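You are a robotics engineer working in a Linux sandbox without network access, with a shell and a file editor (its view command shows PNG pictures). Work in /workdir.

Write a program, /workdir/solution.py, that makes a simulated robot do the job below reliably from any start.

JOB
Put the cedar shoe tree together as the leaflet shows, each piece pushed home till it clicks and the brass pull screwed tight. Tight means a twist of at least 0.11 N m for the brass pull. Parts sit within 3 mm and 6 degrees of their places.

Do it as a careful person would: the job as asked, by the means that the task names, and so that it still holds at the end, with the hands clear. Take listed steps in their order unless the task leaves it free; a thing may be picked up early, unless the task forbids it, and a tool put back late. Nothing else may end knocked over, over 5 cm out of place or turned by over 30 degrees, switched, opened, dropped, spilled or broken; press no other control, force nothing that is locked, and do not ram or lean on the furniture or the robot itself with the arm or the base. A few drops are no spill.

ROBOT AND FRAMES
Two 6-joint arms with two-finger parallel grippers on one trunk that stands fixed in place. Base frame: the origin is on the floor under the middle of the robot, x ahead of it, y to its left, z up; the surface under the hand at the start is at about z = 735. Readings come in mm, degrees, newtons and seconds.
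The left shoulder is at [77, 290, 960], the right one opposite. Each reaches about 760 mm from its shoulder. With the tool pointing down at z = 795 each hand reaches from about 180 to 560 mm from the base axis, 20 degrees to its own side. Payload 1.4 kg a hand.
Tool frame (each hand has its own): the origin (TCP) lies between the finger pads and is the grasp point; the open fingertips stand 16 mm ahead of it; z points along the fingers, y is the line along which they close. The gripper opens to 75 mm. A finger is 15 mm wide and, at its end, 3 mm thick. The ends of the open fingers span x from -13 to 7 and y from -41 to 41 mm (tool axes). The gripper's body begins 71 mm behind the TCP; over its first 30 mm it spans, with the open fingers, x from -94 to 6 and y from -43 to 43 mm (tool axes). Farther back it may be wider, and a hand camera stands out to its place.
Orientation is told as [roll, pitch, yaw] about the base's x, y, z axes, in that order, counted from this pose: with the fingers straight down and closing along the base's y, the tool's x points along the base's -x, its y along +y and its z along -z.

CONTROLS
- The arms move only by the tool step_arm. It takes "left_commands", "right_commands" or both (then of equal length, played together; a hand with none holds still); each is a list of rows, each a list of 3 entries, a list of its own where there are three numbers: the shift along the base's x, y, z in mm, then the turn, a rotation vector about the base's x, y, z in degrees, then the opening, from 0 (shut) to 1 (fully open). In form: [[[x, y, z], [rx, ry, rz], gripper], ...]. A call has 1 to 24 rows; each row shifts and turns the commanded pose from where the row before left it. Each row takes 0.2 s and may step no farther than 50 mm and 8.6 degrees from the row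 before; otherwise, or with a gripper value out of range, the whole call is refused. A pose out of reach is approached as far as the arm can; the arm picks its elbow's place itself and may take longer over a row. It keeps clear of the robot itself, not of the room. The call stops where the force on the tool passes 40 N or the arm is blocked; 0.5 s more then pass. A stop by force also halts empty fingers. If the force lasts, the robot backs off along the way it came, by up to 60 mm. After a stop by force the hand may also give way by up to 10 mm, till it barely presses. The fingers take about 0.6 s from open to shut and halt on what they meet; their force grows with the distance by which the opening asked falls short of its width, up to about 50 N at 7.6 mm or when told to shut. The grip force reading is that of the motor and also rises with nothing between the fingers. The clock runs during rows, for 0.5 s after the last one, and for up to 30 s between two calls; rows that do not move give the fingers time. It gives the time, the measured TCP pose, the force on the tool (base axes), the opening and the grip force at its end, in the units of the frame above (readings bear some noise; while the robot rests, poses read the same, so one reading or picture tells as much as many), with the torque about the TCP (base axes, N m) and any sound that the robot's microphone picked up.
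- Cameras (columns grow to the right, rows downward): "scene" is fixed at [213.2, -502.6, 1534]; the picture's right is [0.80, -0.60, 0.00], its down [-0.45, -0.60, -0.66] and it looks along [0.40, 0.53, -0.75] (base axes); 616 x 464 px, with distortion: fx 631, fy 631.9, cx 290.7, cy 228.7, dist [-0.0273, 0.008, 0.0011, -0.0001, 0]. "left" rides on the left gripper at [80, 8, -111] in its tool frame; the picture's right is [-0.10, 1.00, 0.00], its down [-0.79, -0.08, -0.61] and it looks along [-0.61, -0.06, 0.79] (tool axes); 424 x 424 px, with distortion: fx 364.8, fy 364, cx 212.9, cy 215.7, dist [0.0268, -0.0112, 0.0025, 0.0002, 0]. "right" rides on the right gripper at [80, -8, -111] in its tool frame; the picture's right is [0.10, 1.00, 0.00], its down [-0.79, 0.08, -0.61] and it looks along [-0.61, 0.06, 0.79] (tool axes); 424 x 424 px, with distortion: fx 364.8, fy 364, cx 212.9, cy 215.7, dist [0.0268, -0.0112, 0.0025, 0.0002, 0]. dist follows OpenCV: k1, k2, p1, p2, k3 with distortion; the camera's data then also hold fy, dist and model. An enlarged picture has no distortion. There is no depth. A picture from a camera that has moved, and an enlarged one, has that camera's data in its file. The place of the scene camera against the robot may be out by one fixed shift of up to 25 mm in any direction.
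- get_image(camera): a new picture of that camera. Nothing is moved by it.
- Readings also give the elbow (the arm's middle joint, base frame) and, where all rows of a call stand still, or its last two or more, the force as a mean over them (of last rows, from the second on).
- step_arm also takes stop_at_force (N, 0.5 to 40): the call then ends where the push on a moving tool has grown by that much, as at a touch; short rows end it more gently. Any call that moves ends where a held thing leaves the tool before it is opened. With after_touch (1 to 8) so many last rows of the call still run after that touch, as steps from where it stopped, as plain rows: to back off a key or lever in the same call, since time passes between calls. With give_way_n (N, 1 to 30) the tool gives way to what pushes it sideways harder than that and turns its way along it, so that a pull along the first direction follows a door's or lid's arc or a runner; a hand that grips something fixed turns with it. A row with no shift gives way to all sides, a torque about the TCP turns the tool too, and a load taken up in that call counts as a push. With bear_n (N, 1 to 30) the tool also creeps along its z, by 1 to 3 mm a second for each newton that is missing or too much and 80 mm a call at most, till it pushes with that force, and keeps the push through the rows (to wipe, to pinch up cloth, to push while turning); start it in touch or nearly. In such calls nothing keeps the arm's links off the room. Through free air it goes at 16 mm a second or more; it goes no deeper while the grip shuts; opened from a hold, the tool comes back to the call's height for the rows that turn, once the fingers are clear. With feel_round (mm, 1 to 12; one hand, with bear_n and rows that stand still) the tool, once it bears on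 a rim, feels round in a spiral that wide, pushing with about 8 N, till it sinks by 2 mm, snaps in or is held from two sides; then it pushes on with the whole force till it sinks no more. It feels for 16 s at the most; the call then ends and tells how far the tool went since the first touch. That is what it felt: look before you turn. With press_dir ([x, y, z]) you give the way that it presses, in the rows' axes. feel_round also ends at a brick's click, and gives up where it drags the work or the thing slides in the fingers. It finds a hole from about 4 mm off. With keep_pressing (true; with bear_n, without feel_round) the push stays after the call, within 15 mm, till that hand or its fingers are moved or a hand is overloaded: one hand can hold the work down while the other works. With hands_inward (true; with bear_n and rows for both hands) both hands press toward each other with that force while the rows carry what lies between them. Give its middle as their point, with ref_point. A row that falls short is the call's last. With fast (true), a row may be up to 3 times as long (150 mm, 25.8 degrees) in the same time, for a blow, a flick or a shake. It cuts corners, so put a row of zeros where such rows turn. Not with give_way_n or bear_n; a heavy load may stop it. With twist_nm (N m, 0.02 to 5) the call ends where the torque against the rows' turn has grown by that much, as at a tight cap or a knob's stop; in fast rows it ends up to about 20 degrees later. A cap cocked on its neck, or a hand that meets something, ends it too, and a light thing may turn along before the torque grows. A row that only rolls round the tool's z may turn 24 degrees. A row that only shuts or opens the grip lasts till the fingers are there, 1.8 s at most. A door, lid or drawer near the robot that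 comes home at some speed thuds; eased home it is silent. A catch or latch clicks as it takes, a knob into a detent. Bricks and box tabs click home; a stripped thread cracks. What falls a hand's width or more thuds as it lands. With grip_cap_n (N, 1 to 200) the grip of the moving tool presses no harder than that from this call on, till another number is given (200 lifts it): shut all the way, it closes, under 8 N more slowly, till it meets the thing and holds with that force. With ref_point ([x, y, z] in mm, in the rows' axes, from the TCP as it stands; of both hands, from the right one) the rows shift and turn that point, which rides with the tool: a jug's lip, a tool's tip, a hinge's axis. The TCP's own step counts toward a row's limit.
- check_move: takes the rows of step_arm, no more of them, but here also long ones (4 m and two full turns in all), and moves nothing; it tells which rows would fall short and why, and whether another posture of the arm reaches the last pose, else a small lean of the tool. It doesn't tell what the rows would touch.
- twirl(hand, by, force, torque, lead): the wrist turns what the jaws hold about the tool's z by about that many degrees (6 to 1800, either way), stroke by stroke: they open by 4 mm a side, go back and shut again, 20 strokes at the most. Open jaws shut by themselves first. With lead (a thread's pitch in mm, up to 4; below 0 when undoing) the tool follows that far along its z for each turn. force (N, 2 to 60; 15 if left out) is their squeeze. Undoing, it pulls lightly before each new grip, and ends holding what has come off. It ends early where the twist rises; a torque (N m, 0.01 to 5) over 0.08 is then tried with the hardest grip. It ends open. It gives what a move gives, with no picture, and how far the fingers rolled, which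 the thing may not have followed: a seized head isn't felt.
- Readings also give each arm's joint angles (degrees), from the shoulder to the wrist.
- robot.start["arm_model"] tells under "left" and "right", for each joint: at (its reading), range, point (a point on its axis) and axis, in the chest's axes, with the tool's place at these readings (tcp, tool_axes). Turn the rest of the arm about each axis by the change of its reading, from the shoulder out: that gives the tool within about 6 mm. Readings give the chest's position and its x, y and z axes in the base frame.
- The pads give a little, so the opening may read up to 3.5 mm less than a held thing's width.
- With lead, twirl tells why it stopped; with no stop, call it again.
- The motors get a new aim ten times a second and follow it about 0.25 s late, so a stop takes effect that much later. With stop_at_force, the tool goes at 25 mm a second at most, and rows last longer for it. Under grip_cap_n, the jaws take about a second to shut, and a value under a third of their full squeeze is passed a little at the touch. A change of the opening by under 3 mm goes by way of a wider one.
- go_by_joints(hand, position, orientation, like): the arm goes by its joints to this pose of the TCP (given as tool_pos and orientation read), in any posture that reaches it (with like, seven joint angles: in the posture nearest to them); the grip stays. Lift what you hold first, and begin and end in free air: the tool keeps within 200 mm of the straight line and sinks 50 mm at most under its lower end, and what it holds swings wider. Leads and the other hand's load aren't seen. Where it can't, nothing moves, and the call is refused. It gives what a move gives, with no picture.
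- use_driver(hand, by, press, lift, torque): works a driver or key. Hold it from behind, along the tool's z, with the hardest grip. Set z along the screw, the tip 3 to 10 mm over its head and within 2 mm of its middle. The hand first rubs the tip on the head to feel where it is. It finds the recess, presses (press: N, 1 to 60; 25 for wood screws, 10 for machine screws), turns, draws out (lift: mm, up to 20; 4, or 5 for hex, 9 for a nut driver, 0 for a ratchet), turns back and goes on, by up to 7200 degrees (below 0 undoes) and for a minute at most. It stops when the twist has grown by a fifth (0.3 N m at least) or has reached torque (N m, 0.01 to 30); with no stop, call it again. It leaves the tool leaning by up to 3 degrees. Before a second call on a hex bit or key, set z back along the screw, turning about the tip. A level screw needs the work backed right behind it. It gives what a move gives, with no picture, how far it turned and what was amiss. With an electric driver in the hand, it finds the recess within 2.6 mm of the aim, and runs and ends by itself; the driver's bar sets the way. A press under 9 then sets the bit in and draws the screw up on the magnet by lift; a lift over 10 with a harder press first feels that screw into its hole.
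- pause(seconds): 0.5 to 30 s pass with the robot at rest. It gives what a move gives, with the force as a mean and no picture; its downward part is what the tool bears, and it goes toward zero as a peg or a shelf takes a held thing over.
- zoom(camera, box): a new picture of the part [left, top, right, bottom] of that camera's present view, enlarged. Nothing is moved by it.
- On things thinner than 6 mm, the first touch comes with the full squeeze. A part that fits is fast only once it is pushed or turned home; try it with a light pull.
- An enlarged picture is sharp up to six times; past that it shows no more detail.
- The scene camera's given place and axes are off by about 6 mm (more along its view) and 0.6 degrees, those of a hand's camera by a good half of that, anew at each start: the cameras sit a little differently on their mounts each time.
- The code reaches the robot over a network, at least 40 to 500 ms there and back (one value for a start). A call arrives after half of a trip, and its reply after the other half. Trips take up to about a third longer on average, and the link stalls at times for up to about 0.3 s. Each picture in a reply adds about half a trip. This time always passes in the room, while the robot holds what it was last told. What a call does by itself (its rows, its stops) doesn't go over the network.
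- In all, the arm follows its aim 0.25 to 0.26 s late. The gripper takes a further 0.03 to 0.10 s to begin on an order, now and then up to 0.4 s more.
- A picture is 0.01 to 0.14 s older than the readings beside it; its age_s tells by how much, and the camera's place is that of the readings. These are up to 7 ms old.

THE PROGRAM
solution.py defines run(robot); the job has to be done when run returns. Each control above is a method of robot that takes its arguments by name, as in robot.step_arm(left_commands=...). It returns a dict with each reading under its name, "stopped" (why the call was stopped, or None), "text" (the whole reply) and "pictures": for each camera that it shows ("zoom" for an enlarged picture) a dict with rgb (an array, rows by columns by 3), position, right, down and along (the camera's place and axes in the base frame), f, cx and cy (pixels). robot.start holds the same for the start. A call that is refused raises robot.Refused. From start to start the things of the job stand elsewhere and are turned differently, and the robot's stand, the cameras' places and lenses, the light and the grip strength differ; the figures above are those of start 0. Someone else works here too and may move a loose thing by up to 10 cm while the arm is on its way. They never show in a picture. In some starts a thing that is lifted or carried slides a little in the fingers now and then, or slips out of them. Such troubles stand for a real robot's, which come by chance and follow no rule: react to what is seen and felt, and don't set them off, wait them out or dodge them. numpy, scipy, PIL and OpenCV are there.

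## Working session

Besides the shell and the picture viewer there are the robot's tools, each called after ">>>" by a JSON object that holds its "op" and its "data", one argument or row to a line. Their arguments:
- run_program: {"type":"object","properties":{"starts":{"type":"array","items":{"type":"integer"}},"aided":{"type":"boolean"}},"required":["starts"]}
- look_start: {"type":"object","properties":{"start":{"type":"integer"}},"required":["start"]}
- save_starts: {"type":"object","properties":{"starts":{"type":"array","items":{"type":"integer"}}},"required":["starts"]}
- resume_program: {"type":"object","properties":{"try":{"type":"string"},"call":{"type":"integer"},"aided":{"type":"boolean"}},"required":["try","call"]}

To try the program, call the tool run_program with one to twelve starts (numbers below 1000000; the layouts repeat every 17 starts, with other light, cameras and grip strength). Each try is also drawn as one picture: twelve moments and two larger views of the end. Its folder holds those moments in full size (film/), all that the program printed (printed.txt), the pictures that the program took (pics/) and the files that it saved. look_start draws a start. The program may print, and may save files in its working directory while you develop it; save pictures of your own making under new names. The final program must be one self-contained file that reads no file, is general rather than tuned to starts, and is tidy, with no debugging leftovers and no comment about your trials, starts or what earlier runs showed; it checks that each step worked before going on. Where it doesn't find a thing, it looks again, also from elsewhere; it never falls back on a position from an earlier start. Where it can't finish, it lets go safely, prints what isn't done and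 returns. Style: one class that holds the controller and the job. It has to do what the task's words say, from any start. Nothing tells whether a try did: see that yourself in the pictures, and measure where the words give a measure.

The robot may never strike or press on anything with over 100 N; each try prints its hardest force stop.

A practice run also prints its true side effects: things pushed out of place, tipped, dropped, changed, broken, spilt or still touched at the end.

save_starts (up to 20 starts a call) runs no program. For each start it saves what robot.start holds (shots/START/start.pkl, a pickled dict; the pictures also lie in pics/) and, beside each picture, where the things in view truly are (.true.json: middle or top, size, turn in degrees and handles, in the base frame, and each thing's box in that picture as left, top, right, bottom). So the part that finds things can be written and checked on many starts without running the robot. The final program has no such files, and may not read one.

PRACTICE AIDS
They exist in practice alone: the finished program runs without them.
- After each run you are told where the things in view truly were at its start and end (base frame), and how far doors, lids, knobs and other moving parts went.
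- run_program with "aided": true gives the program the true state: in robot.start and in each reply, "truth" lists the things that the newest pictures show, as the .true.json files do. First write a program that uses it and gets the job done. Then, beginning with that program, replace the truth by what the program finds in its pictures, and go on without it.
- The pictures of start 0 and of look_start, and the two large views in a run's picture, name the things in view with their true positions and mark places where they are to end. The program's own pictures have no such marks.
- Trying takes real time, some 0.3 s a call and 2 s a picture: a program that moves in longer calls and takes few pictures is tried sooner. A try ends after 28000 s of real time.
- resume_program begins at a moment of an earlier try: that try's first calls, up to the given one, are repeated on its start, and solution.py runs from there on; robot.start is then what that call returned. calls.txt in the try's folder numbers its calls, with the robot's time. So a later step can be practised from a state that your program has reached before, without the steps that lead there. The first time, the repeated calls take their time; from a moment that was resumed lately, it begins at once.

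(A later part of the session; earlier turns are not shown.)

View /workdir/scratch/a.png

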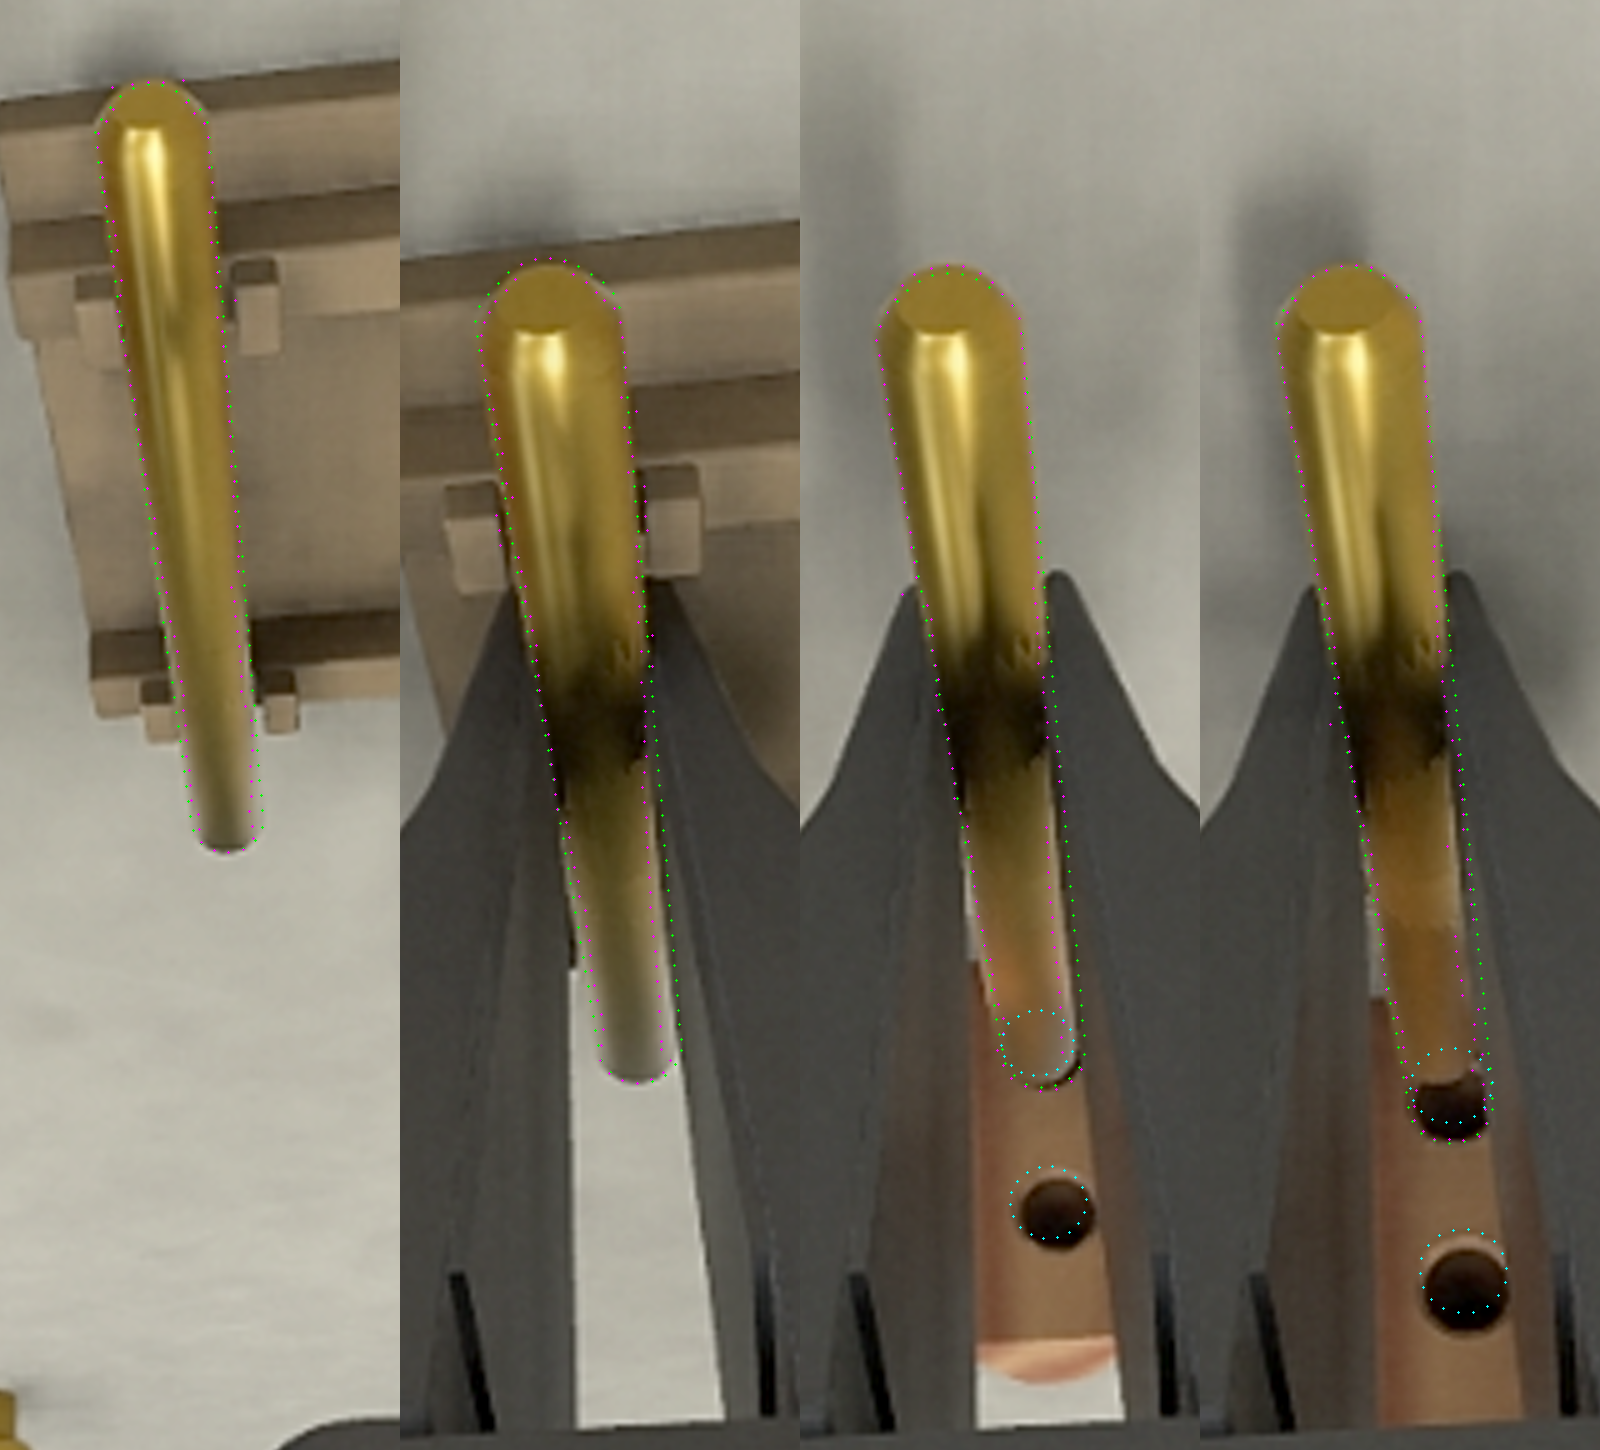

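```bash
cd /workdir; ls; ls src tools scratch runs; wc -l src/*; cat src/00_head.py
```

```text
pics
runs
scratch
shots
solution.py
src
start0
tools
runs:
002_start1
003_start0
003_start2
004_start6
005_start1
005_start13
005_start14
005_start2
005_start6
005_start7
005_start8
005_start9
006_start6
007_start6
008_start2
009_start2
010_start2
011_start2
012_start2
013_start2
014_start2

scratch:
a.png
b.png
col.py
fing0.py
fit1.pkl
fit2.pkl
fit3.pkl
kin1.py
kp.py
sc_a.png
sc_b.png
sol.py
step1.py
t1.py
t2.py
t3.py
t4.py
t5.py
t6.py
t7.py
t8.py
t9.py

src:
00_head.py
02_helpers.py
03_core.py
04_move.py
05_job.py
dev.py
shapes.txt
x1.py
x2.py
x3.py
x4.py
x5.py

tools:
build.sh
e1.py
e2.py
e3.py
e4.py
export_shapes.py
fing_fit.py
lag.py
lib0.py
model_fit.py
model_fit2.py
model_fit3.py
mont.py
offline.py
show.sh
   52 src/00_head.py
  214 src/02_helpers.py
  339 src/03_core.py
  110 src/04_move.py
  115 src/05_job.py
   89 src/dev.py
   34 src/shapes.txt
    8 src/x1.py
   24 src/x2.py
   18 src/x3.py
   20 src/x4.py
   18 src/x5.py
 1041 total
"""Puts the cedar shoe tree together: side wing, two tubes, heel block, brass pull.

The arms are soft and their readings are some degrees off, so every part is located by fitting
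its outline in the hand cameras' pictures. One Kalman filter holds the parts' poses, the arms'
joint offsets and the cameras' mounts. Lengths are in mm, angles in degrees, forces in N.
"""
from types import SimpleNamespace as Record

import cv2
import numpy as np
from scipy.ndimage import gaussian_filter1d, map_coordinates
from scipy.spatial import ConvexHull
from scipy.spatial.transform import Rotation

TABLE = 735.0
FULL_GAP = 75.0
DOWN = np.diag([-1.0, 1.0, -1.0, 1.0])
JOINTS = [0, 1, 3, 4, 5, 6]
STIFFNESS = np.array([80.0, 80.0, 80.0, 10.0, 10.0, 10.0])  # N m per radian
FRICTION = np.array([0.18, 0.35, 0.25, 0.2, 0.15, 0.2])  # lag of a moving joint

# A finger's sections in the tool frame: z, front x, back x, inner y, outer y.
FINGER = np.array([[16, 3.5, -3.3, 0, 2.5], [15.3, 6.4, -5.3, 0, 2.7], [0, 6.5, -18.7, 0, 4],
                   [-12, 6.3, -29.6, 0.9, 7.7], [-20, 6.9, -34.8, 0.9, 10.5],
                   [-35, 6.8, -49.7, 1.7, 16.9], [-60, 7, -92, 1.5, 27]])
# Outermost points of a hand with its camera, and the front and top of the robot's shelf.
HAND = [[x, y, z] for x, y, z in ((-94, 45, -60), (-94, -45, -60), (8, 45, -100), (8, -45, -100),
                                  (-45, 35, -160), (-45, -35, -160), (100, 0, -120))]
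SHELF = (185.0, 915.0)

# Spots on the table to look at, and where a hand hovers to see what it is about to grip.
LOOKOUTS = [("right", (490, -180)), ("left", (460, 80)), ("right", (480, -400)),
            ("right", (590, -50)), ("right", (650, -290)), ("left", (570, 150)),
            ("right", (370, -80)), ("left", (360, 60)), ("right", (350, -300)),
            ("left", (450, 260))]
HOVER = (25, 0, -95)

# How each part is gripped: fingertips' place in its frame, the hand's yaws and leans (the first
# is best), how far back the fingers clear it, their gap round it, its width, the squeeze.
TOE_GRIP = Record(tip=(37, 11.5, 6), yaws=(180, 174, 186), leans=(22, 16, 10), turns=[0],
                  clearance=55, gap=75, width=51, force=35)
WING_GRIP = Record(tip=(36, -28.5, 5), yaws=(180, 174, 168, 162, 186, 192), leans=(20, 15, 10),
                   turns=[0], clearance=55, gap=44, width=24, force=30)
TUBE_GRIP = Record(tip=(-8, 0, -8), yaws=[0], leans=(20, 16), turns=(0, 180),
                   clearance=40, gap=30, width=8, force=45)
HOLD_GRIP = Record(tip=(84, 1, 5), yaws=(180, 174, 186), leans=(35, 30, 25), turns=[0],
                   clearance=55, gap=75, width=57, force=35)
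HEEL_GRIP = Record(tip=(-22, 0, 8), yaws=(0, 6, -6, 12, -12), leans=(16, 12, 8), turns=[0],
                   clearance=60, gap=75, width=52, force=35)

# Corners of the wooden parts. Toe and wing share a frame: x runs from the rear face to the tip.
# The heel's x points out of its drilled face. All stand on z = 0.
```

```bash
cd /workdir; cat src/02_helpers.py
```

```text
Trouble = RuntimeError


def frame(shift=(0, 0, 0), turn=(0, 0, 0)):
    """A pose from a position and a rotation vector."""
    pose = np.eye(4)
    pose[:3, :3] = cv2.Rodrigues(np.radians(np.asarray(turn, float)))[0]
    pose[:3, 3] = shift
    return pose


def inverse(pose):
    return np.linalg.inv(pose)


def rotvec(matrix):
    return Rotation.from_matrix(matrix[:3, :3]).as_rotvec(degrees=True)


def twist(start, end):
    """Shift and turn from one pose to another, in the first one's axes."""
    step = inverse(start) @ end
    return np.r_[step[:3, 3], rotvec(step)]


def stride(start, end):
    """Shift and turn from one pose to another, in the base's axes."""
    return np.r_[end[:3, 3] - start[:3, 3], rotvec(end[:3, :3] @ start[:3, :3].T)]


def nudged(pose, step):
    return pose @ frame(step[:3], step[3:])


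def shifted(pose, shift):
    return frame(shift) @ pose


def between(start, end, share):
    step = stride(start, end) * share
    pose = frame(turn=step[3:]) @ start
    pose[:3, 3] = start[:3, 3] + step[:3]
    return pose


def apply(pose, points):
    return np.asarray(points, float) @ pose[:3, :3].T + pose[:3, 3]


def heading(pose):
    return np.degrees(np.arctan2(pose[1, 0], pose[0, 0]))


def on_table(x, y, yaw, level=0.0):
    return frame((x, y, TABLE + level), (0, 0, yaw))


def hand_pose(tip, yaw, lean=0.0, roll=0.0):
    """The tool with its fingertips at tip, its body toward yaw, leaning to its camera's side."""
    return (frame(tip, (0, 0, yaw)) @ frame(turn=(roll, 0, 0)) @ frame(turn=(0, -lean, 0))
            @ DOWN @ frame((0, 0, -16)))


def piece(points, material, axis=(0, 0, 1), radius=0.0):
    """A convex solid with its corners and bounding planes; axis and radius if it is round."""
    hull = ConvexHull(points)
    planes = np.unique(hull.equations.round(4), axis=0)
    return Record(points=np.asarray(points, float)[hull.vertices], planes=planes,
                  material=material, axis=np.array(axis, float), radius=radius)


def carved(corners):
    return piece([[float(v) for v in c.split(",")] for c in corners.split()], "wood")


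def turned(profile, pose=np.eye(4), material="brass"):
    """A round piece from (z, radius) pairs."""
    angles = np.radians(np.arange(0, 360, 15))
    rings = [np.c_[r * np.cos(angles), r * np.sin(angles), z + 0 * angles] for z, r in profile]
    radius = max(r for _, r in profile) if material == "brass" else 0.0
    return piece(apply(pose, np.vstack(rings)), material, pose[:3, 2], radius)


def placed(part, pose):
    return piece(apply(pose, part.points), part.material, pose[:3, :3] @ part.axis, part.radius)


def gripper_pieces(gap):
    """Both fingertips first, then the rest of the fingers and the body."""
    levels = [np.array([[x, y + gap / 2, z] for x in (front, back) for y in (inner, outer)])
              for z, front, back, inner, outer in FINGER]
    spans = [levels[:3]] + [levels[i:i + 2] for i in range(2, len(levels) - 1)]
    fingers = [piece(np.vstack(span) * [1, side, 1], "dark") for span in spans for side in (1, -1)]
    body = [[x, y, z] for x in (-94, 8) for y in (-80, 80) for z in (-100, -58)]
    return fingers + [piece(body, "dark")]


def forward(arm, q):
    """Tool pose and Jacobian (per degree) at these joint angles."""
    pose, axes, points = np.eye(4), [], []
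    for axis, point, angle in zip(arm.axes, arm.points, q - arm.zero):
        axes.append(pose[:3, :3] @ axis)
        points.append(apply(pose, point))
        joint = frame(turn=axis * angle)
        joint[:3, 3] = point - joint[:3, :3] @ point
        pose = pose @ joint
    pose = pose @ arm.zero_pose
    axes = np.array(axes)
    return pose, np.vstack([np.radians(np.cross(axes, pose[:3, 3] - points)).T, axes.T])


def joints_for(arm, goal, q, margin=0.0):
    """Joint angles near q that give this tool pose, and by how much they miss it."""
    weight = np.array([1, 1, 1, 4, 4, 4.0])
    for _ in range(40):
        pose, jacobian = forward(arm, q)
        miss = stride(pose, goal) * weight
        if np.abs(miss).max() < 0.01:
            break
        jacobian = jacobian * weight[:, None]
        step = np.linalg.solve(jacobian.T @ jacobian + 0.03 * np.eye(6), jacobian.T @ miss)
        step *= min(1.0, 20 / np.abs(step).max())
        q = np.clip(q + step, arm.limits[:, 0] + margin, arm.limits[:, 1] - margin)
    return q, np.linalg.norm(miss)


def camera_pose(picture):
    axes = np.transpose([picture["right"], picture["down"], picture["along"]])
    return frame(picture["position"], rotvec(axes))


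def project(view, points):
    return points[:, :2] / np.maximum(points[:, 2:], 1.0) * view.focal + view.centre


def sample(image, pixels):
    return map_coordinates(image, [pixels[..., 1], pixels[..., 0]], order=1, mode="nearest")


def colour_maps(view, rgb, table):
    """Per material: a signal that falls across its edge, where it is, and where it is not."""
    red, green, blue = (rgb * table[1] / table).transpose(2, 0, 1)
    r, g, b = ((cv2.GaussianBlur(rgb, (0, 0), 0.8) + 6) / table).transpose(2, 0, 1)
    ruddy, yellow = np.log(r / g), np.log(g / b)
    view.signal = {"wood": red - green, "brass": green - 0.4 * red - 0.9 * blue,
                   "dark": -0.5 * red, "hole": -0.5 * red}
    view.patch = {"wood": (ruddy > 0.22) & (yellow < 0.55), "brass": yellow > 0.48}
    view.inside = {"wood": view.patch["wood"], "brass": view.patch["brass"] | (b < 0.55),
                   "dark": (r < 0.55) & (ruddy < 0.2), "hole": r < 0.35}
    view.outside = {"wood": (ruddy < 0.12) & (yellow < 0.25), "dark": r > 0.55,
                    "brass": (yellow < 0.42) | (ruddy > 0.3), "hole": (ruddy > 0.22) & (r > 0.2)}
    view.murky = (g < 0.36) & (ruddy < 0.15) & (yellow < 0.25)


def outline(view, part, pose, spacing):
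    """Points along a convex piece's outline (camera frame), with outward picture normals."""
    corners = apply(pose, part.points)
    corners = corners[corners[:, 2] > 12]
    if len(corners) < 4:
        return np.zeros((0, 3)), np.zeros((0, 2))
    pixels = project(view, corners)
    ring = cv2.convexHull(pixels.astype(np.float32), returnPoints=False)[:, 0]
    after = np.roll(ring, -1)
    sides = pixels[after] - pixels[ring]
    lengths = np.linalg.norm(sides, axis=1) + 1e-9
    ends = np.r_[0, np.cumsum(lengths)]
    along = np.arange(spacing / 2, ends[-1], spacing)
    side = np.searchsorted(ends, along) - 1
    share = ((along - ends[side]) / lengths[side])[:, None]
    first, second = corners[ring[side]], corners[after[side]]
    near, far = (1 - share) / first[:, 2:], share / second[:, 2:]
    normals = sides[side][:, ::-1] * [1, -1] / lengths[side, None]
    return (first * near + second * far) / (near + far), normals


def covered(points, material, solids):
    """Which outline points lie behind a solid, or before one of their own material."""
    hidden = np.zeros(len(points), bool)
    for kind, planes in solids:
        slope = points @ planes[:, :3].T
        cut = -planes[:, 3] / np.where(np.abs(slope) < 1e-9, 1e-9, slope)
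        enter = np.where(slope < 0, cut, 0).max(1)
        leave = np.where(slope > 0, cut, np.inf).min(1)
        hidden |= (enter < leave) & ((enter < 1) | (kind == material))
    return hidden


def solid(part, pose, margin):
    planes = part.planes @ inverse(pose)
    planes[:, 3] -= margin
    return part.material, planes


def glancing_rim(part, rays, outward):
    """Width of the rim in which polished brass mirrors its background and so seems to end."""
    slant = 1 - (rays @ part.axis) ** 2 / (rays ** 2).sum(1) + 1e-6
    sideways = np.clip(1 - (outward @ part.axis) ** 2 / slant, 0, 1)
    return 0.025 * part.radius * sideways / np.maximum(slant, 0.15)


def find_edges(view, pixels, normals, material, reach):
    """Distance along each normal to the material's edge, and whether there is one."""
    steps = np.arange(-reach - 3, reach + 3.01, 0.5)
    track = pixels[:, None] + normals[:, None] * steps[None, :, None]
    fall = -gaussian_filter1d(sample(view.signal[material], track), 1.6, axis=1, order=1)
    column, row = np.clip(track.round().astype(int), 0, view.size - 1).transpose(2, 0, 1)
    inside, outside = view.inside[material][row, column], view.outside[material][row, column]
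    fitting = (inside[:, :-12] | inside[:, 2:-10]) & (outside[:, 12:] | outside[:, 10:-2])
    score = fall[:, 6:-6] * fitting * np.exp(-0.5 * (steps[6:-6] / reach) ** 2)
    best, index = score.argmax(1) + 6, np.arange(len(pixels))
    before, peak, after = fall[index, best - 1], fall[index, best], fall[index, best + 1]
    fine = np.clip(0.5 * (before - after) / np.minimum(before - 2 * peak + after, -1e-9), -1, 1)
    return steps[best] + 0.5 * fine, score.max(1) > 0.5
```

```bash
cd /workdir; cat src/03_core.py
```

```text
class ShoeTreeJob:
    """The controller (sensing, seeing, moving) and the steps of the job."""

    def __init__(self, robot):
        self.robot = robot
        self.left, self.right = self.arms = [self.make_arm("left", 0), self.make_arm("right", 12)]
        along_x = frame(turn=(0, 90, 0))
        tube = [turned([(-53.5, 2.8), (-51.3, 4.5), (51.3, 4.5), (53.5, 2.8)], along_x)]
        pull = [turned([(12, 8), (16, 12.5), (24.5, 12.5), (27.5, 8.5), (29, 3)]),
                turned([(0, 8), (12, 8)])]
        self.things = []
        self.toe = self.make_thing("toe block", [carved(TOE_CORNERS)])
        self.toe.holes = [turned([(-0.2, 4.8), (0, 4.8)], frame((0, 1, z + 0.6)) @ along_x, "hole")
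                          for z in (14, 36)]
        self.wing = self.make_thing("side wing", [carved(WING_CORNERS)])
        self.heel = self.make_thing("heel block", [carved(HEEL_CORNERS)])
        self.tubes = [self.make_thing(name, tube, level=18.0, spin=3, yaws=range(-180, 0, 6))
                      for name in ("first tube", "second tube")]
        self.pull = self.make_thing("brass pull", pull, spin=5, yaws=[0])
        arm_spread = [1.5, 2, 2, 2.5, 2.5, 2.5, 4, 3, 5, 0.3, 0.3, 0.3]
        self.cov = np.diag(np.r_[arm_spread, arm_spread, np.zeros(6 * len(self.things))] ** 2)
        self.clicks = 0
        self.sense(robot.start)
        for arm in self.arms:
            arm.command, arm.opening = arm.read, min(1.0, arm.gap / FULL_GAP)
            arm.camera = inverse(arm.read) @ camera_pose(robot.start["pictures"][arm.name])

    def make_arm(self, name, slot):
        start = self.robot.start
        model = start["arm_model"][name]
        chest = np.eye(4)
        chest[:3, :3], chest[:3, 3] = np.transpose(start["chest axes"]), start["chest position"]
        axes = np.array(model["axis"])[JOINTS] @ chest[:3, :3].T
        tool = Rotation.from_matrix(chest[:3, :3] @ np.transpose(model["tool_axes"]))
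        return Record(name=name, slot=slot, zero=np.array(model["at"])[JOINTS],
                      limits=np.array(model["range"])[JOINTS],
                      axes=axes / np.linalg.norm(axes, axis=1)[:, None],
                      points=apply(chest, np.array(model["point"])[JOINTS]),
                      zero_pose=frame(apply(chest, model["tcp"]), tool.as_rotvec(degrees=True)),
                      offsets=np.zeros(6), mount=np.zeros(6), sag=np.zeros(6), way=np.zeros(6),
                      q=None, table_colour=None, calibrated=False)

    def make_thing(self, name, pieces, level=0.0, spin=None, yaws=range(0, 360, 12)):
        """level: height of its frame when lying; spin: the turn that its outline doesn't show."""
        corners = np.vstack([part.points for part in pieces])
        thing = Record(name=name, pieces=pieces, level=level, spin=spin, yaws=yaws, pose=None,
                       holder=None, holes=[], slot=24 + 6 * len(self.things), middle=corners.mean(0))
        self.things.append(thing)
        return thing

    # ---- What is known: readings and the filter

    def sense(self, reply):
        """Takes in a reply's readings."""
        for arm in self.arms:
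            turn = Rotation.from_euler("xyz", reply[arm.name + "_orientation"], degrees=True)
            pose = frame(reply[arm.name + "_tool_pos"], turn.as_rotvec(degrees=True)) @ DOWN
            self.note_pose(arm, pose, np.array(reply[arm.name + "_joint angles"])[JOINTS])
            arm.gap = reply[arm.name + "_finger_gap"]
        self.clicks += "snap" in reply["text"] or "click" in reply["text"]
        return reply

    def note_pose(self, arm, pose, angles):
        """Notes a tool's pose as read. The joint offsets grow less sure as the arm moves."""
        q = joints_for(arm, pose, angles, -5.0)[0]
        if arm.q is not None:
            moved, index = np.abs(q - arm.q), arm.slot + np.arange(6)
            self.cov[index, index] += (0.002 * moved + 0.0008 * moved.mean()
                                       + 0.01 * np.minimum(moved, 1.0))
        arm.read, arm.q = pose, q

    def tool(self, arm, change=None):
        """The true pose of an arm's tool."""
        extra = 0 if change is None else change[arm.slot:arm.slot + 6]
        return forward(arm, arm.q + arm.offsets + extra)[0]

    def where(self, thing, change=None):
        """The true pose of a thing in the base frame."""
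        pose = thing.pose if change is None else nudged(thing.pose, change[thing.slot:][:6])
        return self.tool(thing.holder, change) @ pose if thing.holder else pose

    def camera(self, view, change=None):
        arm = view.arm
        mount = arm.mount + (0 if change is None else change[arm.slot + 6:arm.slot + 12])
        return self.tool(arm, change) @ shifted(arm.camera, mount[:3]) @ frame(turn=mount[3:])

    def seen_from(self, view, thing, change=None):
        """A thing's pose in the camera's frame; None stands for the camera's own gripper."""
        pose = self.where(thing, change) if thing else self.tool(view.arm, change)
        return inverse(self.camera(view, change)) @ pose

    def sensitivity(self, view, thing, change):
        """How that pose changes with the filter's state."""
        slots = set(range(view.arm.slot, view.arm.slot + 12))
        if thing:
            slots |= set(range(thing.slot, thing.slot + 6))
            if thing.holder:
                slots |= set(range(thing.holder.slot, thing.holder.slot + 6))
        pose, jacobian = self.seen_from(view, thing, change), np.zeros((6, len(change)))
        for slot in slots:
            probe = change.copy()
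            probe[slot] += 0.01
            jacobian[:, slot] = twist(pose, self.seen_from(view, thing, probe)) / 0.01
        return pose, jacobian

    def absorb(self, view, thing, fit):
        """Updates the filter with a fitted outline."""
        change = np.zeros(len(self.cov))
        for _ in range(3):
            pose, jacobian = self.sensitivity(view, thing, change)
            spread = jacobian @ self.cov @ jacobian.T + 0.12 ** 2 * np.eye(6)
            gain = self.cov @ jacobian.T @ np.linalg.inv(np.eye(6) + fit.weight @ spread)
            change = gain @ (fit.pull - fit.weight @ (twist(fit.pose, pose) - jacobian @ change))
        self.cov -= gain @ fit.weight @ jacobian @ self.cov
        self.cov = (self.cov + self.cov.T) / 2
        for arm in self.arms:
            arm.offsets = arm.offsets + change[arm.slot:arm.slot + 6]
            arm.mount = arm.mount + change[arm.slot + 6:arm.slot + 12]
        for other in self.things:
            if other.pose is not None:
                other.pose = nudged(other.pose, change[other.slot:other.slot + 6])

    def doubt(self, thing, shift, turn, afresh=False):
        """Allows that a thing has moved: along the table, or between the fingers."""
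        block = slice(thing.slot, thing.slot + 6)
        if afresh:
            self.cov[block, :] = self.cov[:, block] = 0
        if thing.holder:
            to_thing = np.kron(np.eye(2), thing.pose[:3, :3].T)
            to_thing[:3, 3:] = np.radians(np.cross(thing.pose[:3, :3].T, thing.pose[:3, 3])) * -1
            spread = to_thing * [shift, shift / 3, shift, turn / 2, turn, turn / 2]
        else:
            spread = np.diag([shift, shift, 0, 0, 0, turn])
        if thing.spin:
            spread[thing.spin] = 0
        self.cov[block, block] += spread @ spread.T

    def lay(self, thing, pose, shift=3.0, turn=3.0):
        """Notes that a thing lies on the table at about this pose."""
        thing.holder = None
        thing.pose = on_table(pose[0, 3], pose[1, 3], heading(pose), thing.level)
        self.doubt(thing, shift, turn, afresh=True)

    # ---- Seeing

    def picture(self, arm):
        picture = self.robot.get_image(camera=arm.name)["pictures"][arm.name]
        self.note_pose(arm, camera_pose(picture) @ inverse(arm.camera), arm.q)
        rgb = picture["rgb"].astype(np.float32)
        view = Record(arm=arm, size=np.array(rgb.shape[1::-1]),
                      focal=np.array([picture["f"], picture.get("fy", picture["f"])]),
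                      centre=np.array([picture["cx"], picture["cy"]]))
        lens = np.c_[np.r_[np.diag(view.focal), [[0, 0]]], np.r_[view.centre, 1]]
        grid = cv2.initUndistortRectifyMap(lens, np.array(picture.get("dist", np.zeros(5))), None,
                                           lens, rgb.shape[1::-1], cv2.CV_32FC1)
        rgb = cv2.remap(rgb, *grid, cv2.INTER_CUBIC, borderMode=cv2.BORDER_REPLICATE).clip(0)
        if arm.table_colour is None:
            arm.table_colour = np.median(rgb[20:170, 60:-60].reshape(-1, 3), axis=0) + 6
        colour_maps(view, rgb, arm.table_colour)
        view.grippers = {hand.name: gripper_pieces(hand.gap) for hand in self.arms}
        return view

    def solids(self, view, apart_from):
        """All that may hide a thing, as (piece, pose in the camera's frame)."""
        back, found = inverse(self.camera(view)), []
        for thing in self.things:
            if thing is not apart_from and thing.pose is not None:
                found += [(part, back @ self.where(thing)) for part in thing.pieces]
        for hand in self.arms:
            if apart_from or hand is not view.arm:
                pose = back @ self.tool(hand)
                found += [(part, pose) for part in view.grippers[hand.name]]
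        return found

    def measure(self, view, pieces, pose, reach, others):
        """Edge offsets (mm) along the visible outline, and how a change of pose moves them."""
        rows, whole = [], 0
        for part in pieces:
            scale = max(apply(pose, part.points)[:, 2].mean(), 60) / view.focal[0]
            points, normals = outline(view, part, pose, max(2.0, 1.2 / scale))
            pixels = project(view, points)
            whole += len(points)
            keep = ((pixels > 5) & (pixels < view.size - 6)).all(1)
            siblings = [solid(other, pose, 0.3) for other in pieces if other is not part]
            keep[keep] = ~covered(points[keep], part.material, others + siblings)
            if not keep.any():
                continue
            points, normals, pixels = points[keep], normals[keep], pixels[keep]
            offsets, found = find_edges(view, pixels, normals, part.material,
                                        np.ceil(max(1.5, reach / scale)))
            column, row = (pixels + 2.5 * normals).round().astype(int).T
            scales = points[:, 2] / view.focal[0]
            outward = np.c_[normals, -(normals * points[:, :2]).sum(1) / points[:, 2]]
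            outward = outward @ pose[:3, :3]
            lever = np.radians(np.cross(apply(inverse(pose), points), outward))
            sector = np.floor(np.arctan2(normals[:, 1], normals[:, 0]) * 4 / np.pi)
            offsets = offsets * scales + glancing_rim(part, points @ pose[:3, :3], outward)
            table = np.c_[outward, lever, scales, offsets, found, sector]
            rows.append(table[found | ~view.murky[row, column]])
        rows = np.vstack(rows) if rows else np.zeros((0, 10))
        return rows[:, :7], rows[:, 7], rows[:, 8] > 0, rows[:, 9], whole

    def fit(self, view, thing, pieces, start, spread, reach):
        """Fits an outline from a guessed pose; quality is the share of it that lies on edges."""
        others = [solid(part, pose, 0.7 if part.material == "dark" else 1.2)
                  for part, pose in self.solids(view, thing)]
        prior = np.zeros((7, 7))
        prior[:6, :6], prior[6, 6] = np.linalg.inv(spread + 0.12 ** 2 * np.eye(6)), 1 / 0.3 ** 2
        state, reaches = np.zeros(7), [reach]
        while reaches[-1] > 0.8:
            reaches.append(reaches[-1] * 0.75)
        for reach in reaches + reaches[-1:] * 2:
            pose = nudged(start, state[:6])
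            slopes, offsets, found, sectors, whole = self.measure(view, pieces, pose, reach, others)
            if found.sum() < 12:
                return Record(quality=0.0, shown=len(found) / max(whole, 1), count=len(found))
            pixel = slopes[:, 6]
            error = offsets - pixel * state[6]
            noise = np.hypot(np.hypot(0.25, 0.5 * pixel), 0.4 * reach)
            weights = found / noise ** 2 / (1 + (2 * error / noise) ** 2)
            normal = slopes.T @ (slopes * weights[:, None])
            state += np.linalg.solve(normal + prior, slopes.T @ (weights * error) - prior @ state)
        pull = slopes.T @ (weights * offsets)
        lump = normal[:6, 6] / (normal[6, 6] + prior[6, 6])
        close = found & (np.abs(error) < np.maximum(0.45, 0.8 * pixel))
        _, sector, crowd = np.unique(sectors, return_inverse=True, return_counts=True)
        quality = np.average(close, weights=1 / np.maximum(crowd[sector], 4))
        strain = state @ prior @ state
        return Record(pose=pose, weight=normal[:6, :6] - np.outer(lump, normal[6, :6]),
                      pull=pull[:6] - lump * pull[6], shown=len(found) / whole, count=len(found),
                      quality=quality - 0.01 * max(0.0, strain - 20))

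    def expect(self, view, thing):
        """Where a thing should show in the camera's frame, and the covariance of that."""
        pose, jacobian = self.sensitivity(view, thing, np.zeros(len(self.cov)))
        return pose, jacobian @ self.cov @ jacobian.T

    def track(self, view, thing, pieces):
        """Looks for pieces where they are expected. True: seen; False: not there; None: hidden."""
        settled, best = self.cov, None
        for shift, turn, penalty in (0.15, 0.15, 0.0), (4.0, 6.0, 0.06):
            self.cov = settled.copy()
            if thing:
                self.doubt(thing, shift, turn)
            pose, spread = self.expect(view, thing)
            sigma = np.sqrt(np.abs(np.diag(spread)))
            reach = np.clip(2 * (sigma[:3].max() + 0.8 * sigma[3:].max()), 2.0, 10.0)
            fit = self.fit(view, thing, pieces, pose, spread, reach)
            fit.cov, fit.quality = self.cov, fit.quality - penalty
            fit.hidden = fit.count < 20 or fit.shown < 0.2
            if not best or (fit.quality > best.quality and not fit.hidden):
                best = fit
            if best.hidden or best.quality > 0.85:
                break
        if best.hidden or best.quality < 0.66:
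            self.cov = settled
            return None if best.hidden else False
        self.cov = best.cov
        self.absorb(view, thing, best)
        return True

    def guesses(self, view, thing):
        """Poses on the table at which a thing's shape covers patches of its colour, best first."""
        material, camera = thing.pieces[0].material, self.camera(view)
        mask = cv2.morphologyEx(view.patch[material].astype(np.uint8), cv2.MORPH_CLOSE,
                                np.ones((3, 3)))
        evidence = 2 * mask.astype(np.float32) - 1
        for part, pose in self.solids(view, thing):
            corners = apply(pose, part.points)
            if (corners[:, 2] > 12).all():
                hull = cv2.convexHull(project(view, corners).astype(np.int32))
                cv2.fillConvexPoly(evidence, hull, 0)
            elif part.material == "dark":
                evidence[view.murky] = 0

        def under(pixel, yaw):
            ray = camera[:3, :3] @ np.r_[(pixel - view.centre) / view.focal, 1]
            drop = camera[2, 3] - TABLE - thing.level - thing.middle[2]
            spot = camera[:3, 3] + ray * drop / max(-ray[2], 0.1)
            return frame(spot, (0, 0, yaw)) @ frame(-thing.middle)

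        pad, found = 150, []
        padded = cv2.copyMakeBorder(evidence, pad, pad, pad, pad, cv2.BORDER_CONSTANT, value=0)
        _, _, boxes, middles = cv2.connectedComponentsWithStats((evidence > 0).astype(np.uint8))
        for (x, y, width, height, area), middle in zip(boxes[1:], middles[1:]):
            for yaw in thing.yaws if area > 60 else []:
                pose = inverse(camera) @ under(middle, yaw)
                shapes = [project(view, apply(pose, part.points)) - middle for part in thing.pieces]
                half = int(np.abs(np.vstack(shapes)).max()) + 5
                if half > pad or pose[2, 3] > 750:
                    continue
                stamp = np.zeros((2 * half + 1, 2 * half + 1), np.float32)
                for shape in shapes:
                    hull = cv2.convexHull((8 * (shape + half)).astype(np.int32))
                    cv2.fillConvexPoly(stamp, hull, 1, shift=3)
                if area < 0.25 * stamp.sum():
                    continue
                rim = cv2.dilate(stamp, np.ones((7, 7))) - stamp
                window = padded[y + pad - half:y + height + pad + half,
                                x + pad - half:x + width + pad + half]
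                scores = cv2.matchTemplate(window, stamp / stamp.sum() - rim / rim.sum(),
                                           cv2.TM_CCORR)
                _, score, _, peak = cv2.minMaxLoc(scores)
                found.append((score, under(np.add(peak, (x, y)), yaw)))
        found.sort(key=lambda guess: -guess[0])
        chosen = []
        for score, pose in found:
            gaps = [twist(pose @ frame(thing.middle), other @ frame(thing.middle))
                    for other in chosen]
            if score > 0.8 and all(np.hypot(*gap[:2]) > 15 or abs(gap[5]) > 15 for gap in gaps):
                chosen.append(pose)
        return chosen[:8]

    def detect(self, view, thing):
        """Looks for a thing anywhere on the table in this picture."""
        known, settled, fits = thing.pose, self.cov.copy(), []
        for pose in self.guesses(view, thing):
            self.lay(thing, pose, 6.0, 8.0)
            fit = self.fit(view, thing, thing.pieces, *self.expect(view, thing), 5.0)
            if fit.quality > 0.75 and fit.shown > 0.55:
                fits.append(fit)
        thing.pose, self.cov = known, settled
        if known is not None:
            pose, spread = self.expect(view, thing)
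            for fit in fits:
                gap = twist(pose, fit.pose)
                blend = np.eye(6) + (spread + np.eye(6)) @ fit.weight
                fit.strain = gap @ fit.weight @ np.linalg.solve(blend, gap)
            likely = [fit for fit in fits if fit.strain < 25]
            if likely:
                self.absorb(view, thing, min(likely, key=lambda fit: fit.strain - 50 * fit.quality))
                return True
        if fits:
            best = max(fits, key=lambda fit: fit.quality)
            self.lay(thing, self.camera(view) @ best.pose, 50.0, 20.0)
            self.absorb(view, thing, best)
        return bool(fits)
```

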